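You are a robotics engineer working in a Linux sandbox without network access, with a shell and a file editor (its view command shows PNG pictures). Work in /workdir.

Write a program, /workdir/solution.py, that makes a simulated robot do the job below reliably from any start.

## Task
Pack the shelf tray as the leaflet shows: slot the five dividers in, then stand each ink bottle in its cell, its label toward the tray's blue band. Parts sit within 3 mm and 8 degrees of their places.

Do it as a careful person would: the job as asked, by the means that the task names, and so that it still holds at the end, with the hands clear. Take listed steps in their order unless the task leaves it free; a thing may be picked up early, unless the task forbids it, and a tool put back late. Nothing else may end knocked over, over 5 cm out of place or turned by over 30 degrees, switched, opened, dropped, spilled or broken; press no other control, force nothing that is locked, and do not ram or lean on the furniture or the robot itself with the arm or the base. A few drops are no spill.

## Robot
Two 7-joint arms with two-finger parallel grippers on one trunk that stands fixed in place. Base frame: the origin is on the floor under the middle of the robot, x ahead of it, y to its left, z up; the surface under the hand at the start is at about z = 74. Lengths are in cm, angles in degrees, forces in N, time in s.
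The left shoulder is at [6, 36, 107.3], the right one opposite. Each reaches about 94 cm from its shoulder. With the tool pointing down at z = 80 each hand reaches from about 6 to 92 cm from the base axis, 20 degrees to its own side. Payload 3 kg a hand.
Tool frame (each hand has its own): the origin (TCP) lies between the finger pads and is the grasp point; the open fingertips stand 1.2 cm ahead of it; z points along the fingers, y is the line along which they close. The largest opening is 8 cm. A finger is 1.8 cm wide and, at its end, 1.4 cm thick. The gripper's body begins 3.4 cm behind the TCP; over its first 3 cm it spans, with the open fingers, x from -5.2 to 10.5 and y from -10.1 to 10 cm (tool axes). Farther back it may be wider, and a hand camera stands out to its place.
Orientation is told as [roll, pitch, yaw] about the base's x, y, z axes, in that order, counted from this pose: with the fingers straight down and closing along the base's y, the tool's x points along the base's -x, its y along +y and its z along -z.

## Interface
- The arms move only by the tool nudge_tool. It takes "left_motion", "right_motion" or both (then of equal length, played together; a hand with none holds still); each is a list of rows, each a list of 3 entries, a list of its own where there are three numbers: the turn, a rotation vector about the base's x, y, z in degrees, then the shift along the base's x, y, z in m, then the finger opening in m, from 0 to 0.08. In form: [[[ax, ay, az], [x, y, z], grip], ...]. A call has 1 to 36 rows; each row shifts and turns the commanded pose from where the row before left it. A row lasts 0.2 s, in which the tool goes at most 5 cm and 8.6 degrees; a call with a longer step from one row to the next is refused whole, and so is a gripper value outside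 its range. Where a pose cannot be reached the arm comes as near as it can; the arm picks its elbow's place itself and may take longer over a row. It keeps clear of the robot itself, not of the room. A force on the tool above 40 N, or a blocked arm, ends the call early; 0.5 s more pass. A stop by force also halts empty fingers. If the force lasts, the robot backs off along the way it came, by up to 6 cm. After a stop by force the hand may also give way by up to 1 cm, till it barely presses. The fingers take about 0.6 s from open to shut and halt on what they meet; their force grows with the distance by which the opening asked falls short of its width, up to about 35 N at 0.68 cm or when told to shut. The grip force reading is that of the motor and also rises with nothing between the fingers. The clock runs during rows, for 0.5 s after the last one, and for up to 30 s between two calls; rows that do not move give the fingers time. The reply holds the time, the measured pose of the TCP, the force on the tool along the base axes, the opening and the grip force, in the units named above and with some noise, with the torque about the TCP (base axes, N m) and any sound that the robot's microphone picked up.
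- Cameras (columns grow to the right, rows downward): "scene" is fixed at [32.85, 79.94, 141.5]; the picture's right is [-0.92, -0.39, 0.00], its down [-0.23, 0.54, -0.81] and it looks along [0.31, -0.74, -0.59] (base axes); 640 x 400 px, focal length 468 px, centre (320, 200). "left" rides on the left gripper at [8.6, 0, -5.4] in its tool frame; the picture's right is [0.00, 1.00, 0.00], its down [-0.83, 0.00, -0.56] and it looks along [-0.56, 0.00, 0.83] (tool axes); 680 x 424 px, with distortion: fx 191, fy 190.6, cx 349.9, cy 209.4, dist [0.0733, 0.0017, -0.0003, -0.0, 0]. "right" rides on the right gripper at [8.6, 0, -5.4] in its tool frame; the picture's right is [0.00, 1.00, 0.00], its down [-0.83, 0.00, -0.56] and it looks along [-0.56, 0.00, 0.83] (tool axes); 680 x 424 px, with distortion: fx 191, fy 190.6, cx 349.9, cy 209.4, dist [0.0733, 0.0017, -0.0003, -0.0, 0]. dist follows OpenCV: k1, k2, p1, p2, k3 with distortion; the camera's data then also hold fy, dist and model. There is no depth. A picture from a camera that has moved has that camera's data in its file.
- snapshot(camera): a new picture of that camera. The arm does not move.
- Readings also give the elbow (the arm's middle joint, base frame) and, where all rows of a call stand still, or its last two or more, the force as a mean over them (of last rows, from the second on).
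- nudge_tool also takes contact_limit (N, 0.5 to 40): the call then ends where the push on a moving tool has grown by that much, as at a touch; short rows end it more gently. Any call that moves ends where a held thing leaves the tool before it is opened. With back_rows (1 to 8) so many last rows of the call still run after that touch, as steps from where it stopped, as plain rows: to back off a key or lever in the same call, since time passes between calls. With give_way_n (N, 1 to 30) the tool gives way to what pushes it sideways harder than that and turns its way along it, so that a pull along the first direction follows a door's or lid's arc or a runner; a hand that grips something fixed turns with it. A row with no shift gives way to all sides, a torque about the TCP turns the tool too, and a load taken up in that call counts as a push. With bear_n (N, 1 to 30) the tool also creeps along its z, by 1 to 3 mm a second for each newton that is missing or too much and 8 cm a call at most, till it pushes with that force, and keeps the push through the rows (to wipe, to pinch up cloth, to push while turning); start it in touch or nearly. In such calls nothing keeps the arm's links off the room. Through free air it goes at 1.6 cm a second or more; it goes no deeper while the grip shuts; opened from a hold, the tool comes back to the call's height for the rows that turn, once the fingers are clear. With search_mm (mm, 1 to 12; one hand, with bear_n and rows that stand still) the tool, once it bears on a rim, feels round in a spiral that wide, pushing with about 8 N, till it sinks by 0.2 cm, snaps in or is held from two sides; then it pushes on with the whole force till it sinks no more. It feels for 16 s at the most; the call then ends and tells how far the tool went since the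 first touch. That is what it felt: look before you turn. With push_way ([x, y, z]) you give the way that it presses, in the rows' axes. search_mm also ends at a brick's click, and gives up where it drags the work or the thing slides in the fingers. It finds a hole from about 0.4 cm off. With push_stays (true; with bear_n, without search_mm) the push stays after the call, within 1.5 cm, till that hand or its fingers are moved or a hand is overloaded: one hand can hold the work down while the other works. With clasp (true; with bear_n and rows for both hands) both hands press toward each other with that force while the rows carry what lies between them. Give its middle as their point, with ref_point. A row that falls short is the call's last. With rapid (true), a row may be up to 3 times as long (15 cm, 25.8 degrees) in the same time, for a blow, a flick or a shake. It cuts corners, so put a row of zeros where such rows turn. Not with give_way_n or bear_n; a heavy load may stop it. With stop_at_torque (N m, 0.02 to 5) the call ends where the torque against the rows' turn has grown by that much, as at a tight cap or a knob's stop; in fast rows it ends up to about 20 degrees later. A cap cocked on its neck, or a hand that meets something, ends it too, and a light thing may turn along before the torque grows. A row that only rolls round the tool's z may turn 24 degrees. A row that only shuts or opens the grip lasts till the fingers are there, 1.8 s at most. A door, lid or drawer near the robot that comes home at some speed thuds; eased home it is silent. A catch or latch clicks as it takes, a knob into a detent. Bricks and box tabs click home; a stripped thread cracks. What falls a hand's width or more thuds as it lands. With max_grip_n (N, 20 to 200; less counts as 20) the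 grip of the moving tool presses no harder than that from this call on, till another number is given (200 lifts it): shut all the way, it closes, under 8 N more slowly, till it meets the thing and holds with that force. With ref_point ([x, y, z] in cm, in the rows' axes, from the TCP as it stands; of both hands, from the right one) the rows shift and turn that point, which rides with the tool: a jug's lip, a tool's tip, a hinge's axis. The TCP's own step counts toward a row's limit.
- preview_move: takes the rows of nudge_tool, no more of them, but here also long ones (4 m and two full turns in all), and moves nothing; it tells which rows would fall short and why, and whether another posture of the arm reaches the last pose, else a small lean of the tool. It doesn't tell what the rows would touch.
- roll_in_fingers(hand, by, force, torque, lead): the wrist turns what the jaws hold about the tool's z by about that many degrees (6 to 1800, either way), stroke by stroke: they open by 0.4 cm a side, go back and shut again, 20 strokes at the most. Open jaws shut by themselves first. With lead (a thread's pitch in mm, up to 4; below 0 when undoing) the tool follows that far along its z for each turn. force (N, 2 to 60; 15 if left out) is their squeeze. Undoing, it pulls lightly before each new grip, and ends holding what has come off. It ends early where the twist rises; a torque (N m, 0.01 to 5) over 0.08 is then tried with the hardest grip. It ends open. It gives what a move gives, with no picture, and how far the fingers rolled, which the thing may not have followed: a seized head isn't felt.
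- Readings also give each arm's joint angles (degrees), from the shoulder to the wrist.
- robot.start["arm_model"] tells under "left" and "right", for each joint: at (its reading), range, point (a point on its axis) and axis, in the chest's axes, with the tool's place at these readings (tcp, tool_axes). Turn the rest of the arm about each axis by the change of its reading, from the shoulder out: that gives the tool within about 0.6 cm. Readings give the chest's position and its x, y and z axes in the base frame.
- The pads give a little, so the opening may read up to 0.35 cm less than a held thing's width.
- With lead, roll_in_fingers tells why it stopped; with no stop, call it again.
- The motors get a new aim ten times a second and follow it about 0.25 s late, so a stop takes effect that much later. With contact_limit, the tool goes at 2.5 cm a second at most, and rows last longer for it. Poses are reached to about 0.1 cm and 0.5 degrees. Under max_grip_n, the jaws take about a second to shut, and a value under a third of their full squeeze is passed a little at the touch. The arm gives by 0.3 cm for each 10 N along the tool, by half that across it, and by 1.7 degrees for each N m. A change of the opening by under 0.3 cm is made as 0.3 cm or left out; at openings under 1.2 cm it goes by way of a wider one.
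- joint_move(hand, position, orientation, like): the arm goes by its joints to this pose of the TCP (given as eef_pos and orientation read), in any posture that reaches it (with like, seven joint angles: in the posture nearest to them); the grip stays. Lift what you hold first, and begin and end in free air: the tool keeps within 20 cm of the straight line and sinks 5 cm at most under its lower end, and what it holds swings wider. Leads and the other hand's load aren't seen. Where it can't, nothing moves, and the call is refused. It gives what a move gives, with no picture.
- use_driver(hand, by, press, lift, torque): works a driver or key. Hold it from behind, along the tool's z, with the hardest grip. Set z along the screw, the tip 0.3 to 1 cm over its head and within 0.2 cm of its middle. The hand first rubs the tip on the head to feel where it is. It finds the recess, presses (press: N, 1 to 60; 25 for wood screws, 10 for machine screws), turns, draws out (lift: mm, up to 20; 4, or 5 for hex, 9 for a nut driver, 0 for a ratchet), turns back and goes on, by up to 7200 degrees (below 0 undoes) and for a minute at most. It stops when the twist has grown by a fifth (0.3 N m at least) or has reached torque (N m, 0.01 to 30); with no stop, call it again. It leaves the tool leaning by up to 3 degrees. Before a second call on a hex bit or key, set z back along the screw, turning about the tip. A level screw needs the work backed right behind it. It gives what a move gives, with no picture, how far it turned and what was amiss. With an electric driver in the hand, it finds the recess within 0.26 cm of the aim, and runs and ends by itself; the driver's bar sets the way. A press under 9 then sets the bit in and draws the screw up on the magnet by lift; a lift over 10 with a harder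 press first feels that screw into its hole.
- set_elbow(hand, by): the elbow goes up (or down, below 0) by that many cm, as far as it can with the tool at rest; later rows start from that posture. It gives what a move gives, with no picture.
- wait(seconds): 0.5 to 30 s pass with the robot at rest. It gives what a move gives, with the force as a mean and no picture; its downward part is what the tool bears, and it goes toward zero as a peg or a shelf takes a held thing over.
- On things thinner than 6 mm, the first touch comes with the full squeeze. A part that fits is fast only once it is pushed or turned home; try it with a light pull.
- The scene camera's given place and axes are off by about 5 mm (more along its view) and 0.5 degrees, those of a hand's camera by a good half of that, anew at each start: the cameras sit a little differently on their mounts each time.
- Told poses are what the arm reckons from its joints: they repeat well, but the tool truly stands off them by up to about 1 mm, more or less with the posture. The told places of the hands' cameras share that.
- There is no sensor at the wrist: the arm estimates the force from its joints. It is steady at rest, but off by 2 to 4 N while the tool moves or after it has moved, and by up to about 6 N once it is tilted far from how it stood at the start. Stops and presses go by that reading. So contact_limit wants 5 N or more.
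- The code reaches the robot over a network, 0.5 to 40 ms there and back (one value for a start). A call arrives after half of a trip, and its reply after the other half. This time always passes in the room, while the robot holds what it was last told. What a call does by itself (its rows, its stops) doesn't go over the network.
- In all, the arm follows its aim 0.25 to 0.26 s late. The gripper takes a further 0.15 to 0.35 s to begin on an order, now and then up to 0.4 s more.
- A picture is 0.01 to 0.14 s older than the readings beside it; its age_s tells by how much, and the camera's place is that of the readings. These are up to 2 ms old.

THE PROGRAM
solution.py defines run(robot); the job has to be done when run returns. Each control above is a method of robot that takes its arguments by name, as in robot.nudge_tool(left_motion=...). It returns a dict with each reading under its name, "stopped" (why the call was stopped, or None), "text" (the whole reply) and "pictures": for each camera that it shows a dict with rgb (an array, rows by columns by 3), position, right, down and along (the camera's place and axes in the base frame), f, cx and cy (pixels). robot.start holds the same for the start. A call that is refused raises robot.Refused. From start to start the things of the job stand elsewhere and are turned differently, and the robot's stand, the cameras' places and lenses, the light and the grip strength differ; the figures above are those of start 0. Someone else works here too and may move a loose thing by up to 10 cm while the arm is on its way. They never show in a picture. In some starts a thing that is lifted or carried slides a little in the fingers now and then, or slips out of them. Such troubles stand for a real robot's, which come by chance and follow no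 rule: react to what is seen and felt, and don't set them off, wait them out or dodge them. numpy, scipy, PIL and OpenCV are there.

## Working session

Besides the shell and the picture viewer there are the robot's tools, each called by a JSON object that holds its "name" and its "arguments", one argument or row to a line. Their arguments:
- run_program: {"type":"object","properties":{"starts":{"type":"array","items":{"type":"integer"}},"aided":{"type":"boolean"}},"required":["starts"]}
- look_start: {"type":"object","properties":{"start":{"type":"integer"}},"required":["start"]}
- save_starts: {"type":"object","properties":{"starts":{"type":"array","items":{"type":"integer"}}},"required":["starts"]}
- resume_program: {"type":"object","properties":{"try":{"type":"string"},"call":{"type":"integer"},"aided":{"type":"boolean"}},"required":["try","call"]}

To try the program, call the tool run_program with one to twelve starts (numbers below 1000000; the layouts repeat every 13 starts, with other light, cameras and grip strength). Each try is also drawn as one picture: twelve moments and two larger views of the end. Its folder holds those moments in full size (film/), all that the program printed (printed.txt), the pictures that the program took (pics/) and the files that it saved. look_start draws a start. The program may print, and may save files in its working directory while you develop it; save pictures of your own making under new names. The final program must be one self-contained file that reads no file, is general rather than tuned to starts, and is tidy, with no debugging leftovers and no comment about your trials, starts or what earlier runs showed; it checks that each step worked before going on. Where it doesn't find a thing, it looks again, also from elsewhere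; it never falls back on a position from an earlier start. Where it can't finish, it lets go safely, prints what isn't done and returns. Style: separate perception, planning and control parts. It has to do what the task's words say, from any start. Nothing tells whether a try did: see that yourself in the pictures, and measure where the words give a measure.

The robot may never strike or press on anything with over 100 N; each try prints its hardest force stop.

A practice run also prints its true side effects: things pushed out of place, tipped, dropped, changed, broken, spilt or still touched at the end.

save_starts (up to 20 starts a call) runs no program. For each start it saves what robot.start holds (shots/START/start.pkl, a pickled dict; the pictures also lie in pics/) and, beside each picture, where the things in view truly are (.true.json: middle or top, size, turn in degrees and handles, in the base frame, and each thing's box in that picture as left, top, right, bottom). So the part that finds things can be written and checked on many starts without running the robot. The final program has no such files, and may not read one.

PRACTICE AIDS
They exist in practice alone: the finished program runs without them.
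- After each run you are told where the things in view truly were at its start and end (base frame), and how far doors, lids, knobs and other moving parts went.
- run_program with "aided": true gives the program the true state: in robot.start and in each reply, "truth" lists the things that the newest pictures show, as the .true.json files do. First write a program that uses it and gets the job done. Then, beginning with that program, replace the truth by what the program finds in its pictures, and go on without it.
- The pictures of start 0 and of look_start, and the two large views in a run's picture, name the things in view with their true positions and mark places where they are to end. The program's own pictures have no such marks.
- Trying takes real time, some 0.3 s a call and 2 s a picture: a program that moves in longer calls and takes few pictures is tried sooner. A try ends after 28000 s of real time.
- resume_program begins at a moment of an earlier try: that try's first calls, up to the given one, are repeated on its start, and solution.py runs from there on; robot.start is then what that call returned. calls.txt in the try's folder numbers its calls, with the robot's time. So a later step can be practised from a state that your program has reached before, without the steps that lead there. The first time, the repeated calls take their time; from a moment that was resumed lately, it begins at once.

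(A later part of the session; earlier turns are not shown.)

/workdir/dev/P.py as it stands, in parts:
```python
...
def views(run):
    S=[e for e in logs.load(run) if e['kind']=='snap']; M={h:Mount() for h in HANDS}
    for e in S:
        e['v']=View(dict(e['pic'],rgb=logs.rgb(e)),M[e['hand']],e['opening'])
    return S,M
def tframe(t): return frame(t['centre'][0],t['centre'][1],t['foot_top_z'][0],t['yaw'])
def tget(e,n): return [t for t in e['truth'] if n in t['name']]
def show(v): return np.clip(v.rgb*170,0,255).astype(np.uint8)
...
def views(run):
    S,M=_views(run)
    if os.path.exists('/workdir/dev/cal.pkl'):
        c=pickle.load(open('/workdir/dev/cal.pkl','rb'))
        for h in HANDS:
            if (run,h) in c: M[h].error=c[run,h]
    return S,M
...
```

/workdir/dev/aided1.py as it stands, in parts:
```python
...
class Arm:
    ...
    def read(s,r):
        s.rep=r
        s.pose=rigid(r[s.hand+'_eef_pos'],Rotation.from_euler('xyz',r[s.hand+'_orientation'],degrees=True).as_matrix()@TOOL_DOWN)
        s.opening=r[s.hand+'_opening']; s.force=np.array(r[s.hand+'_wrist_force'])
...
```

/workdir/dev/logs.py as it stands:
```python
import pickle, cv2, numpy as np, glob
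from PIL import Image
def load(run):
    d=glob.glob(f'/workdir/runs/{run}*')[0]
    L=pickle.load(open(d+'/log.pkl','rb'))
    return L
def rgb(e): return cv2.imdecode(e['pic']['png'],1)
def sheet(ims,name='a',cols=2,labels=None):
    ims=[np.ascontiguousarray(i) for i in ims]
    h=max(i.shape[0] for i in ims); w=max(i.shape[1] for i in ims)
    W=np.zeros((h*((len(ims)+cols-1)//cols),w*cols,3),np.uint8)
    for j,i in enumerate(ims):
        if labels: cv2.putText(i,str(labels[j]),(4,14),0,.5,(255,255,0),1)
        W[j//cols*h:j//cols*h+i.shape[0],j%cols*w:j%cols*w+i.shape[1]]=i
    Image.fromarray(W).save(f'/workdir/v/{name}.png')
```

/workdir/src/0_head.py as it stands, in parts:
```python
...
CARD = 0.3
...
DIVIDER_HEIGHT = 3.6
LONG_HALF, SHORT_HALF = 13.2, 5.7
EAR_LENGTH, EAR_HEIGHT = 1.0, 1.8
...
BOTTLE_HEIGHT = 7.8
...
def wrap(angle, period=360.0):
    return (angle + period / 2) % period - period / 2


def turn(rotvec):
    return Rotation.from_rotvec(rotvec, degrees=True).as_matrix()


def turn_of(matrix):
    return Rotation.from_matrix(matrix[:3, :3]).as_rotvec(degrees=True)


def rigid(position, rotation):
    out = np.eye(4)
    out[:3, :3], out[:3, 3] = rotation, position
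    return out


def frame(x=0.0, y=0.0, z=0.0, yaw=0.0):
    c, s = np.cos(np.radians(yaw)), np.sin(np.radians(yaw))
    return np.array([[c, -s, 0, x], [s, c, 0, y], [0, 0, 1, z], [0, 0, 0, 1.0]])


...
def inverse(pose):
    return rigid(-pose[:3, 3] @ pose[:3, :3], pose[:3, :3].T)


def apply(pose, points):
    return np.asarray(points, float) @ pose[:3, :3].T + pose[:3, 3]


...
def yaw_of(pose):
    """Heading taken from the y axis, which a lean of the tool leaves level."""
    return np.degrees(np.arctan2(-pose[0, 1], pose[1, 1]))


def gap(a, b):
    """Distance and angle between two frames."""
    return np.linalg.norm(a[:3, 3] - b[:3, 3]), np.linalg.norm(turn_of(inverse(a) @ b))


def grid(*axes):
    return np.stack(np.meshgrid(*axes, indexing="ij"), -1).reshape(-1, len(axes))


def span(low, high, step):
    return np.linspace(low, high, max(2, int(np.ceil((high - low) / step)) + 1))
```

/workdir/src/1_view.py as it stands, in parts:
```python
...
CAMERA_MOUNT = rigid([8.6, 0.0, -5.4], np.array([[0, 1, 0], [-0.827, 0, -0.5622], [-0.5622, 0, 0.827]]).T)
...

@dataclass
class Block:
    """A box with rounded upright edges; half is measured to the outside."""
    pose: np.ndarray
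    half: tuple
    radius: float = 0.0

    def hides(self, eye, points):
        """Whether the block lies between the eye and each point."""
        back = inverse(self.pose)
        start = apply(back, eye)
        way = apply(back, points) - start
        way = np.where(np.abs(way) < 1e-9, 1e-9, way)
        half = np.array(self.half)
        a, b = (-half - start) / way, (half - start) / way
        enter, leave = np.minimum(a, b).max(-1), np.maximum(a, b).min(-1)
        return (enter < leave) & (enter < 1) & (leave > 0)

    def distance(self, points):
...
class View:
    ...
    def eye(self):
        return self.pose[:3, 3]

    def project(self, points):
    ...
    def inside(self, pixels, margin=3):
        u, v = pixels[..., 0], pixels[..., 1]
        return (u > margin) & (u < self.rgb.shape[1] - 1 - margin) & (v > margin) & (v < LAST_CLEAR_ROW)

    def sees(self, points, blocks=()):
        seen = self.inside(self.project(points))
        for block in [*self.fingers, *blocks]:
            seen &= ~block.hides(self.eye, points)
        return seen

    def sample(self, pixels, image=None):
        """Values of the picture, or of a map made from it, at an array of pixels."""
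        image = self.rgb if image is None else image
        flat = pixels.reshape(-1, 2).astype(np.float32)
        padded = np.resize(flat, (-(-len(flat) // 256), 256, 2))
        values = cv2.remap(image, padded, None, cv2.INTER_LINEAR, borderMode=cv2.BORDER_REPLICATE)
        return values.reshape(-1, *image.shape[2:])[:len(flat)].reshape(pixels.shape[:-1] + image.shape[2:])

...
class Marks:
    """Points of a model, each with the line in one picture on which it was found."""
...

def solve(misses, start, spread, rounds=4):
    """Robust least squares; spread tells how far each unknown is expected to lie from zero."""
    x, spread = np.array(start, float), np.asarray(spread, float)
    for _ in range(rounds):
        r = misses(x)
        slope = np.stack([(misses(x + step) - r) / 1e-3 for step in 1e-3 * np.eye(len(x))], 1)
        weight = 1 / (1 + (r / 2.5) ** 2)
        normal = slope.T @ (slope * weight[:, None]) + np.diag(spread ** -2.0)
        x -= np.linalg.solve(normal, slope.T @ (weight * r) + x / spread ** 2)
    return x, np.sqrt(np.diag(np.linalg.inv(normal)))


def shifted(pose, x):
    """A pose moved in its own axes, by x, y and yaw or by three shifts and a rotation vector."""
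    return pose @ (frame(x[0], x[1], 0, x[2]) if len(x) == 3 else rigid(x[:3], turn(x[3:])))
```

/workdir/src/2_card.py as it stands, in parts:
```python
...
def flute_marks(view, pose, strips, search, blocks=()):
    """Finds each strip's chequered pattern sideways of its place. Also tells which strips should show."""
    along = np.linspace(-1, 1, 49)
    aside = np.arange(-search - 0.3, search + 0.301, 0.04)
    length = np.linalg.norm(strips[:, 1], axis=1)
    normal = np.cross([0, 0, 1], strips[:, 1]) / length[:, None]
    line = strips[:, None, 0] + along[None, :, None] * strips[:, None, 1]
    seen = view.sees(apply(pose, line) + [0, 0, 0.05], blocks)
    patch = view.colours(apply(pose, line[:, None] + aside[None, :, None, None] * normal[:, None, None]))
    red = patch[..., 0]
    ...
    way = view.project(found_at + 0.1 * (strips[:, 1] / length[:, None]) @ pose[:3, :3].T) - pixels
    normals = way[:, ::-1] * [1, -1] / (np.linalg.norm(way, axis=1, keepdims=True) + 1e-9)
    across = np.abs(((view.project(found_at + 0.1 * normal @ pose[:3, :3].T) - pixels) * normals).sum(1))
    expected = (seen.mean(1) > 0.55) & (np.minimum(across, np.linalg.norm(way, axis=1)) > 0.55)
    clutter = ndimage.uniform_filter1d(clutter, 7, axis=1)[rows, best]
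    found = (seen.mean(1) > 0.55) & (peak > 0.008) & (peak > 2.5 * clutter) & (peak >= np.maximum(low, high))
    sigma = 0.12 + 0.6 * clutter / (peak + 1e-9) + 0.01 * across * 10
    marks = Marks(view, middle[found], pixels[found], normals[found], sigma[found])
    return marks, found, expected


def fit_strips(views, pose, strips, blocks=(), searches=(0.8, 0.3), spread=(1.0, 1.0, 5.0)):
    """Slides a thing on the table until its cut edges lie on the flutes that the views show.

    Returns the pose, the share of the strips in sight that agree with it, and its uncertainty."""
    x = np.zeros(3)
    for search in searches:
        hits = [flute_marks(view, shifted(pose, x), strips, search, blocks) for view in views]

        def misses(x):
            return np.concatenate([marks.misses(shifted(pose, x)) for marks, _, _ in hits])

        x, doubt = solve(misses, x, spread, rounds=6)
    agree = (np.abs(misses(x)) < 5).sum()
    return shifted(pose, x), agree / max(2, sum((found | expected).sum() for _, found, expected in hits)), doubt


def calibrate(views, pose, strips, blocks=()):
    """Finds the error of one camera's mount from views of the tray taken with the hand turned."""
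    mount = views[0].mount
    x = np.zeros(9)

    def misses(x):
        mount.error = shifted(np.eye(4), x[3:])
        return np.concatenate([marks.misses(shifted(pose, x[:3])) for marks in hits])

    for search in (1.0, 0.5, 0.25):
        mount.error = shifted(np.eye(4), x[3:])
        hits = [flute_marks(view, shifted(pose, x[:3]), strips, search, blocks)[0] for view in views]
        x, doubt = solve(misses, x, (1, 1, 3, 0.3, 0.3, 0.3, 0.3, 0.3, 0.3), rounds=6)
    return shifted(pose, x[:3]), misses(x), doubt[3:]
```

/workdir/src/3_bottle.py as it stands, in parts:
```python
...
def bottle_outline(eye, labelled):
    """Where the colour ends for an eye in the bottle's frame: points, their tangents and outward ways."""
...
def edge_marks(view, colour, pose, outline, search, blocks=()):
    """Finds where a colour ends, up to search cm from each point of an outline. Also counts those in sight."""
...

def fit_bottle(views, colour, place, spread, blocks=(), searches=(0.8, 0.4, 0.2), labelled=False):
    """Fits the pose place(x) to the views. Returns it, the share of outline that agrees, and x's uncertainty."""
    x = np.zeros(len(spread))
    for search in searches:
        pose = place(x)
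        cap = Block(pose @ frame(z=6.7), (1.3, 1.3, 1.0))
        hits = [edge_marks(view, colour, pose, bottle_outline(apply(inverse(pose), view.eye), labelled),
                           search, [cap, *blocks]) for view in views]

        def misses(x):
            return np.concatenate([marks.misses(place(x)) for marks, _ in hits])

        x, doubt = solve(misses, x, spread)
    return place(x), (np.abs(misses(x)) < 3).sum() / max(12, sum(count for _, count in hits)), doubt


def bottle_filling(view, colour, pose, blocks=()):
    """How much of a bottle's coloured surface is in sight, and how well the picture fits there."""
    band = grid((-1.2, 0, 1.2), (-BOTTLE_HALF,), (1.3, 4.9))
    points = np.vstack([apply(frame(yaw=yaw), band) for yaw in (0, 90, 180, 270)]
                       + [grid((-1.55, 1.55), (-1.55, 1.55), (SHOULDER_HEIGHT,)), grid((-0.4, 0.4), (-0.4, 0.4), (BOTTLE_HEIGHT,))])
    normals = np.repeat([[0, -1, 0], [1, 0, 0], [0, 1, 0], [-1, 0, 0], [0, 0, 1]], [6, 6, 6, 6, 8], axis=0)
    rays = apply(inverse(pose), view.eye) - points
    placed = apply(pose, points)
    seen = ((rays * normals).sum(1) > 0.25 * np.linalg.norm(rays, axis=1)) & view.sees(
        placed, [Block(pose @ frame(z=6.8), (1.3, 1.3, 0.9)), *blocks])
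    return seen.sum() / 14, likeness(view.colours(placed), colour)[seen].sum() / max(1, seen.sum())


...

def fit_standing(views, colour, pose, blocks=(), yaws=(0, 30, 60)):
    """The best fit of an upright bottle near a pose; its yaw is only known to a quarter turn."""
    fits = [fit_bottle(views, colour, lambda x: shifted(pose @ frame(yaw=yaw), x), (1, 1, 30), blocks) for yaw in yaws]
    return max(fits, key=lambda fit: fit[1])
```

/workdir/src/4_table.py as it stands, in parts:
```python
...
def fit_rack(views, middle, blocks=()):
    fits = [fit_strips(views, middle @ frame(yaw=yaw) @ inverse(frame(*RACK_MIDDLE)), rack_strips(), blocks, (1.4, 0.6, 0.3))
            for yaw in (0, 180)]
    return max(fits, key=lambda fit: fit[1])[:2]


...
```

```bash
cd /workdir && python - <<'E'
s=open('src/1_view.py').read()
s=s.replace('''    def hides(self, eye, points):
        """Whether the block lies between the eye and each point."""
        back = inverse(self.pose)
        start = apply(back, eye)
        way = apply(back, points) - start
        way = np.where(np.abs(way) < 1e-9, 1e-9, way)
        half = np.array(self.half)
        a, b = (-half - start) / way, (half - start) / way
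        enter, leave = np.minimum(a, b).max(-1), np.maximum(a, b).min(-1)
        return (enter < leave) & (enter < 1) & (leave > 0)
''','''    def entry(self, starts, ends):
        """The share of each straight way at which it enters the block; 1 or more if it doesn't."""
        back = inverse(self.pose)
        starts = apply(back, starts)
        way = apply(back, ends) - starts
        way = np.where(np.abs(way) < 1e-9, 1e-9, way)
        a, b = (-np.array(self.half) - starts) / way, (np.array(self.half) - starts) / way
        enter, leave = np.minimum(a, b).max(-1), np.maximum(a, b).min(-1)
        return np.where((enter < leave) & (leave > 0), enter, 1.0)

    def surface(self, step):
        """Points all over its faces."""
        points = grid(*(span(-half, half, step) for half in self.half))
        points = points[np.isclose(np.abs(points), self.half).any(1)]
        core = np.clip(points[:, :2], self.radius - np.array(self.half[:2]), np.array(self.half[:2]) - self.radius)
        out = points[:, :2] - core
        points[:, :2] = core + out * np.minimum(1, self.radius / (np.linalg.norm(out, axis=1, keepdims=True) + 1e-9))
        return apply(self.pose, points)
''')
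s=s.replace("seen &= ~block.hides(self.eye, points)","seen &= block.entry(self.eye, points) >= 1")
s=s.replace('''def solve(misses''','''@dataclass
class Fit:
    pose: np.ndarray
    share: float        # of the model's marks in sight, how many agree
    count: int          # how many are in sight


def solve(misses''')
s=s.replace("    return x, np.sqrt(np.diag(np.linalg.inv(normal)))\n","    return x\n")
open('src/1_view.py','w').write(s)

s=open('src/2_card.py').read()
a=s.index("def fit_strips")
s=s[:a]+'''def fit_strips(views, pose, strips, blocks=(), searches=(0.8, 0.3), spread=(1.0, 1.0, 5.0)):
    """Slides a thing on the table until its cut edges lie on the flutes that the views show."""
    x = np.zeros(3)
    for search in searches:
        hits = [flute_marks(view, shifted(pose, x), strips, search, blocks) for view in views]

        def misses(x):
            return np.concatenate([marks.misses(shifted(pose, x)) for marks, _ in hits])

        x = solve(misses, x, spread, rounds=6)
    count = sum(count for _, count in hits)
    return Fit(shifted(pose, x), (np.abs(misses(x)) < 5).sum() / max(2, count), count)


def calibrate(views, pose, strips, blocks=()):
    """Finds the error of one camera's mount, and the tray's pose, from views taken with the hand turned."""
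    mount = views[0].mount
    x = np.zeros(9)

    def misses(x):
        mount.error = shifted(np.eye(4), x[3:])
        return np.concatenate([marks.misses(shifted(pose, x[:3])) for marks in hits])

    for search in (1.0, 0.5, 0.25):
        hits = [flute_marks(view, shifted(pose, x[:3]), strips, search, blocks)[0] for view in views]
        x = solve(misses, x, (1, 1, 3, 0.3, 0.3, 0.3, 0.3, 0.3, 0.3), rounds=6)
        agreeing = (np.abs(misses(x)) < 4).sum()
    return Fit(shifted(pose, x[:3]), agreeing / (len(views) * len(strips)), agreeing)


def divider_half(kind):
    return LONG_HALF if kind == "long" else SHORT_HALF


def divider_blocks(pose, kind):
    half = divider_half(kind)
    return [Block(pose @ frame(z=DIVIDER_HEIGHT / 2), (half - EAR_LENGTH, CARD / 2, DIVIDER_HEIGHT / 2)),
            Block(pose @ frame(z=DIVIDER_HEIGHT - EAR_HEIGHT / 2), (half, CARD / 2, EAR_HEIGHT / 2))]


class DividerHold:
    """Follows a divider in the fingers by the pattern on its top edge, which the camera sees end on."""

    def __init__(self, view, kind, pose):
        self.first = self.pose = inverse(view.tool) @ pose
        half = divider_half(kind)
        edge = grid(np.arange(-half, half, 0.06), (0,), (DIVIDER_HEIGHT,))
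        self.edge = apply(self.pose, edge)
        distance = np.linalg.norm(self.edge - CAMERA_MOUNT[:3, 3], axis=1)
        self.usable = view.inside(view.project(apply(pose, edge)), 8) & (np.abs(self.edge[:, 0]) > 1.8) & (distance < 15)
        self.pattern = self._pattern(view, self.edge)

    def _pattern(self, view, edges):
        across = cv2.blur(view.rgb[..., 0], (3, 1))
        light = np.log(view.sample(view.project(apply(view.tool, edges)), across) + 0.1)
        light = np.clip(light - ndimage.gaussian_filter1d(light, 8, axis=-1), -0.5, 0.5)[..., self.usable]
        return light / (np.linalg.norm(light, axis=-1, keepdims=True) + 1e-9)

    def measure(self, view):
        """Updates the divider's pose in the tool's frame; tells whether the picture showed it."""
        def slide(x):
            return rigid([x[0], 0, x[1]], turn([0, x[2], 0]))

        def match(tries):
            edges = np.array([apply(slide(x), self.edge) for x in tries])
            return self._pattern(view, edges) @ self.pattern - 0.03 * np.linalg.norm(tries / [0.5, 0.5, 5], axis=1)

        best = np.zeros(3)
        if match(best[None])[0] < 0.9:
            for scale in (1.0, 0.25, 0.06):
                tries = best + scale * grid(np.linspace(-0.9, 0.9, 13), np.linspace(-0.9, 0.9, 13), np.linspace(-12, 12, 17))
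                best = tries[match(tries).argmax()]
        shown = match(best[None])[0] > 0.6
        if shown:
            self.pose = slide(best) @ self.first
        return shown
'''
s=s.replace("Also tells which strips should show.","Also counts the strips that should show.")
s=s.replace("    return marks, found, expected\n","    return marks, (found | expected).sum()\n")
open('src/2_card.py','w').write(s)

s=open('src/3_bottle.py').read()
a=s.index("def fit_bottle"); b=s.index("def bottle_filling")
s=s[:a]+'''def own_cap(pose):
    return Block(pose @ frame(z=6.7), (1.3, 1.3, 1.0))


def fit_outline(views, colour, outline, place, spread, blocks=(), searches=(0.8, 0.4, 0.2)):
    """Fits the pose place(x) to the views; outline(view, pose) gives the points at which the colour ends."""
    x = np.zeros(len(spread))
    for search in searches:
        pose = place(x)
        hits = [edge_marks(view, colour, pose, outline(view, pose), search, [own_cap(pose), *blocks]) for view in views]

        def misses(x):
            pose = place(x)
            return np.concatenate([marks.misses(pose) for marks, _ in hits])

        x = solve(misses, x, spread)
    count = sum(count for _, count in hits)
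    return Fit(place(x), (np.abs(misses(x)) < 3).sum() / max(12, count), count)


def fit_bottle(views, colour, pose, spread, blocks=(), labelled=False, searches=(0.8, 0.4, 0.2)):
    """Fits a bottle near a pose: on its level if spread has three entries, freely if it has six."""
    def outline(view, pose):
        return bottle_outline(apply(inverse(pose), view.eye), labelled)

    middle = frame(z=BOTTLE_HEIGHT / 2)
    return fit_outline(views, colour, outline, lambda x: shifted(pose @ middle, x) @ inverse(middle), spread, blocks, searches)


'''+s[b:]
a=s.index("def fit_standing")
s=s[:a]+'''def fit_standing(views, colour, pose, blocks=()):
    """The best fit of an upright bottle near a pose; its yaw is only known to a quarter turn."""
    fits = [fit_bottle(views, colour, pose @ frame(yaw=yaw), (1, 1, 30), blocks) for yaw in (0, 30, 60)]
    return max(fits, key=lambda fit: fit.share)


class BottleHold:
    """Follows a bottle in the fingers by its outline as the camera saw it at the grasp."""

    def __init__(self, view, colour, pose, labelled):
        self.colour = colour
        self.first = self.pose = inverse(view.tool) @ pose
        points, tangents, outs = outline = bottle_outline(apply(inverse(pose), view.eye), labelled)
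        marks, _ = edge_marks(view, colour, pose, outline, 0.2, [own_cap(pose)])
        found = (points[:, None] == marks.points).all(2).any(1)
        ahead = Marks(view, marks.points + 0.1 * outs[found], marks.pixels, marks.normals, marks.sigma)
        off = 0.1 * marks.misses(pose) / (marks.misses(pose) - ahead.misses(pose))
        self.outline = np.array([marks.points + off[:, None] * outs[found], tangents[found], outs[found]])[:, np.abs(off) < 0.2]

    def measure(self, view):
        """Updates the bottle's pose in the tool's frame; tells whether the picture showed it."""
        def place(x):
            return view.tool @ rigid([x[0], 0, x[1]], turn([0, x[2], 0])) @ self.first @ frame(yaw=x[3])

        fits = [fit_outline([view], self.colour, lambda *_: self.outline, place, spread, (), searches)
                for spread, searches in (((0.03, 0.03, 0.3, 0.4), (0.1,)), ((0.1, 0.1, 1.5, 1.5), (0.3, 0.2, 0.1)),
                                         ((0.4, 0.4, 6.0, 6.0), (1.0, 0.6, 0.3, 0.15)))]
        best = max(zip(fits, (0.12, 0.06, 0.0)), key=lambda pair: pair[0].share + pair[1])[0]
        if best.share > 0.4:
            self.pose = inverse(view.tool) @ best.pose
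        return best.share > 0.4
'''
s=s.replace("[Block(pose @ frame(z=6.8), (1.3, 1.3, 0.9)), *blocks]","[own_cap(pose), *blocks]")
open('src/3_bottle.py','w').write(s)

s=open('src/4_table.py').read()
s=s.replace("    return max(fits, key=lambda fit: fit[1])[:2]\n","    return max(fits, key=lambda fit: fit.share)\n")
open('src/4_table.py','w').write(s)
E
cd dev && cat > t9.py <<'E'
from P import *
import time
R=[]
for run in ['005','006_start3','006_start4','006_start8','006_start12']:
    S,M=views(run)
    for i,e in enumerate(S[:-1]):
        if e['tag']=='div_shut':
            t=min(tget(e,e['name']),key=lambda t:gap(tframe(t),e['pose'])[0]); T=e['v'].tool@inverse(e['G'])
            H=DividerHold(e['v'],e['name'].split()[0],T); t0=time.process_time()
            c0=H._pattern(S[i+1]['v'],H.edge)@H.pattern; ok=H.measure(S[i+1]['v']); d=H.pose@inverse(H.first)
            # synthetic slide: pretend the reference was displaced
            print(run[-2:],i,e['name'],H.usable.sum(),'ncc %.2f'%c0,ok,d[:3,3].round(2),turn_of(d).round(1),'%.1fs'%(time.process_time()-t0))
        if e['tag']!='bot_shut' or e['opening']<2.5 or e['opening']>2.9 or S[i+1]['tag'] not in('bot_low','bot_over'): continue
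        t=min(tget(e,e['name']),key=lambda t:gap(tframe(t),e['pose'])[0]); T=tframe(t); c=e['name'].split()[0]
        f=S[i+1]; T2=tframe(min(tget(f,e['name']),key=lambda t:gap(tframe(t),f['pose'])[0]))
        vs,vl=e['v'],f['v']
        T0=fit_bottle([vs],c,T,(.3,.3,.2),labelled=True,searches=(.3,.2)).pose
        H=BottleHold(vs,c,T0,True); ok=H.measure(vl); P0=vl.tool@inverse(vs.tool)@T; Pn=vl.tool@H.pose@inverse(H.first)@inverse(vs.tool)@T
        R.append([*(Pn-P0)[:3,3],wrap(yaw_of(Pn)-yaw_of(P0)),np.degrees(np.arccos(min(1,Pn[:3,2]@P0[:3,2]))),ok,H.outline.shape[1],*(T2-P0)[:3,3],wrap(yaw_of(T2)-yaw_of(P0))])
print(np.array(R).round(2))
E
python t9.py
```

```text
05 16 long divider 193 ncc 0.90 True [0. 0. 0.] [0. 0. 0.] 0.0s
05 20 short divider 129 ncc 0.98 True [ 0. -0.  0.] [0. 0. 0.] 0.0s
05 24 short divider 129 ncc 0.95 True [ 0. -0.  0.] [0. 0. 0.] 0.0s
05 28 short divider 129 ncc 0.98 True [0. 0. 0.] [0. 0. 0.] 0.0s
05 32 short divider 129 ncc 0.98 True [ 0. -0.  0.] [0. 0. 0.] 0.0s
t3 16 long divider 187 ncc 0.94 True [0. 0. 0.] [0. 0. 0.] 0.0s
t3 20 short divider 94 ncc 0.95 True [-0.  0.  0.] [0. 0. 0.] 0.0s
t3 24 short divider 94 ncc 0.91 True [-0. -0.  0.] [0. 0. 0.] 0.0s
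t3 28 short divider 94 ncc 0.95 True [-0. -0.  0.] [0. 0. 0.] 0.0s
t3 32 short divider 94 ncc 0.95 True [-0. -0.  0.] [0. 0. 0.] 0.0s
t4 16 long divider 184 ncc 0.92 True [-0. -0.  0.] [0. 0. 0.] 0.0s
t4 20 short divider 129 ncc 0.98 True [0. 0. 0.] [0. 0. 0.] 0.0s
t4 24 short divider 129 ncc 0.99 True [0. 0. 0.] [0. 0. 0.] 0.0s
t4 28 short divider 129 ncc 0.98 True [ 0. -0.  0.] [0. 0. 0.] 0.0s
t4 32 short divider 129 ncc 0.99 True [ 0. -0.  0.] [0. 0. 0.] 0.0s
t8 16 long divider 186 ncc 0.90 True [-0.   -0.    0.01] [0. 0. 0.] 0.9s
t8 20 short divider 129 ncc 0.98 True [ 0. -0.  0.] [0. 0. 0.] 0.0s
t8 24 short divider 129 ncc 0.99 True [ 0. -0.  0.] [0. 0. 0.] 0.0s
t8 28 short divider 129 ncc 0.98 True [ 0. -0.  0.] [0. 0. 0.] 0.0s
t8 32 short divider 94 ncc 0.93 True [-0.  0.  0.] [0. 0. 0.] 0.0s
12 16 long divider 194 ncc 0.83 True [0.   0.   0.02] [0.  0.2 0. ] 0.9s
12 20 short divider 129 ncc 0.99 True [ 0. -0.  0.] [0. 0. 0.] 0.0s
12 24 short divider 129 ncc 0.99 True [0. 0. 0.] [0. 0. 0.] 0.0s
12 28 short divider 129 ncc 0.97 True [0. 0. 0.] [0. 0. 0.] 0.0s
12 32 short divider 129 ncc 0.99 True [ 0. -0.  0.] [0. 0. 0.] 0.0s
[[-0.    0.01 -0.01 -0.32  0.25  1.   29.    0.05 -0.03  0.03 -0.18]
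 [ 0.01  0.    0.   -0.17  0.25  1.   34.    0.08 -0.09  0.05  0.07]
 [ 0.02 -0.06  0.01 -0.21  0.37  1.   29.    0.14 -0.15 -0.03  0.04]
 [-0.05 -0.   -0.04  1.67  0.25  1.   35.   -0.03 -0.05 -0.06  4.22]
 [-0.    0.02  0.01  0.42  0.25  1.   26.    0.1  -0.09  0.02  0.21]
 [-0.01 -0.    0.    0.08  0.26  1.   20.   -0.04 -0.02  0.04 -0.3 ]
 [ 0.   -0.02  0.02  0.27  0.24  1.   29.    0.09 -0.04  0.01  0.22]
 [ 0.   -0.03 -0.    0.31  0.29  1.   27.    0.08  0.02  0.04  0.12]
 [-0.    0.02  0.   -0.03  0.27  1.   28.    0.08  0.05 -0.01  0.02]
 [-0.    0.01 -0.01 -0.29  0.24  1.   29.    0.02 -0.03  0.04  0.11]
 [-0.    0.03 -0.01 -0.05  0.27  1.   29.   -0.    0.04  0.03  0.12]
 [-0.02 -0.    0.   -0.21  0.24  1.    7.   -0.03 -0.06  0.01 -0.03]
 [-0.05 -0.01  0.   -0.12  0.35  1.   27.    0.03  0.05 -0.01 -0.24]
 [ 0.    0.   -0.    0.14  0.24  1.   24.   -0.13  0.01  0.01  0.17]
 [ 0.03 -0.01 -0.    0.16  0.37  1.   26.   -0.01 -0.04  0.02  0.01]
 [ 0.    0.01 -0.01 -0.01  0.25  1.   33.    0.07 -0.02  0.04 -0.04]
 [-0.02  0.01 -0.   -0.17  0.24  1.   25.    0.08  0.08 -0.02  0.2 ]
 [-0.04 -0.02 -0.   -0.36  0.46  1.   28.    0.01  0.04  0.07 -0.13]
 [-0.05 -0.02  0.02 -0.1   0.37  1.   25.    0.01  0.   -0.01 -0.18]
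 [-0.03 -0.02 -0.01 -0.27  0.34  1.   24.    0.03  0.07 -0.05 -0.01]
 [-0.02 -0.01 -0.   -0.3   0.26  1.   23.   -0.05  0.09 -0.04  0.18]
 [-0.02 -0.01  0.01 -0.28  0.24  1.   29.    0.01 -0.05 -0.04  0.12]
 [-0.06 -0.03  0.   -0.48  0.41  1.   29.   -0.01  0.08 -0.02  0.1 ]
 [-0.01  0.02 -0.    0.46  0.26  1.   35.   -0.05  0.01  0.02  0.15]
 [-0.01  0.   -0.   -0.13  0.29  1.   31.   -0.01 -0.01 -0.04  0.05]
 [ 0.06  0.   -0.01  0.06  0.44  1.   19.    0.08  0.02  0.01 -0.01]
 [-0.04  0.02  0.   -0.04  0.35  1.   34.   -0.04  0.03  0.    0.89]
 [-0.02  0.   -0.42 -0.37  0.28  1.   31.    0.03  0.08 -0.39  0.3 ]
 [-0.04  0.01  0.    0.05  0.33  1.   33.   -0.05  0.06 -0.07  0.09]
 [-0.01  0.02 -0.01 -0.12  0.33  1.   27.    0.04  0.1  -0.    0.23]
 [ 0.01 -0.02 -0.    0.13  0.27  1.   28.    0.01 -0.01 -0.03 -0.19]
 [ 0.01 -0.02 -0.   -0.36  0.27  1.   29.    0.08 -0.01  0.04 -0.13]
 [ 0.   -0.    0.02  0.06  0.28  1.   27.    0.07  0.03  0.01  0.14]
 [-0.02 -0.01  0.01 -0.43  0.25  1.   29.   -0.06 -0.08  0.05  0.06]
 [-0.03 -0.    0.   -0.15  0.3   1.   27.    0.01  0.01 -0.03 -0.01]
 [ 0.55  0.02  0.14  2.13  4.99  1.   26.   -0.02 -0.02 -0.05 -0.12]
 [ 0.01  0.03 -0.    0.03  0.28  1.   35.   -0.07  0.05  0.01  0.  ]
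 [ 0.    0.02 -0.   -0.01  0.28  1.   28.    0.06 -0.01 -0.06 -0.15]]
```

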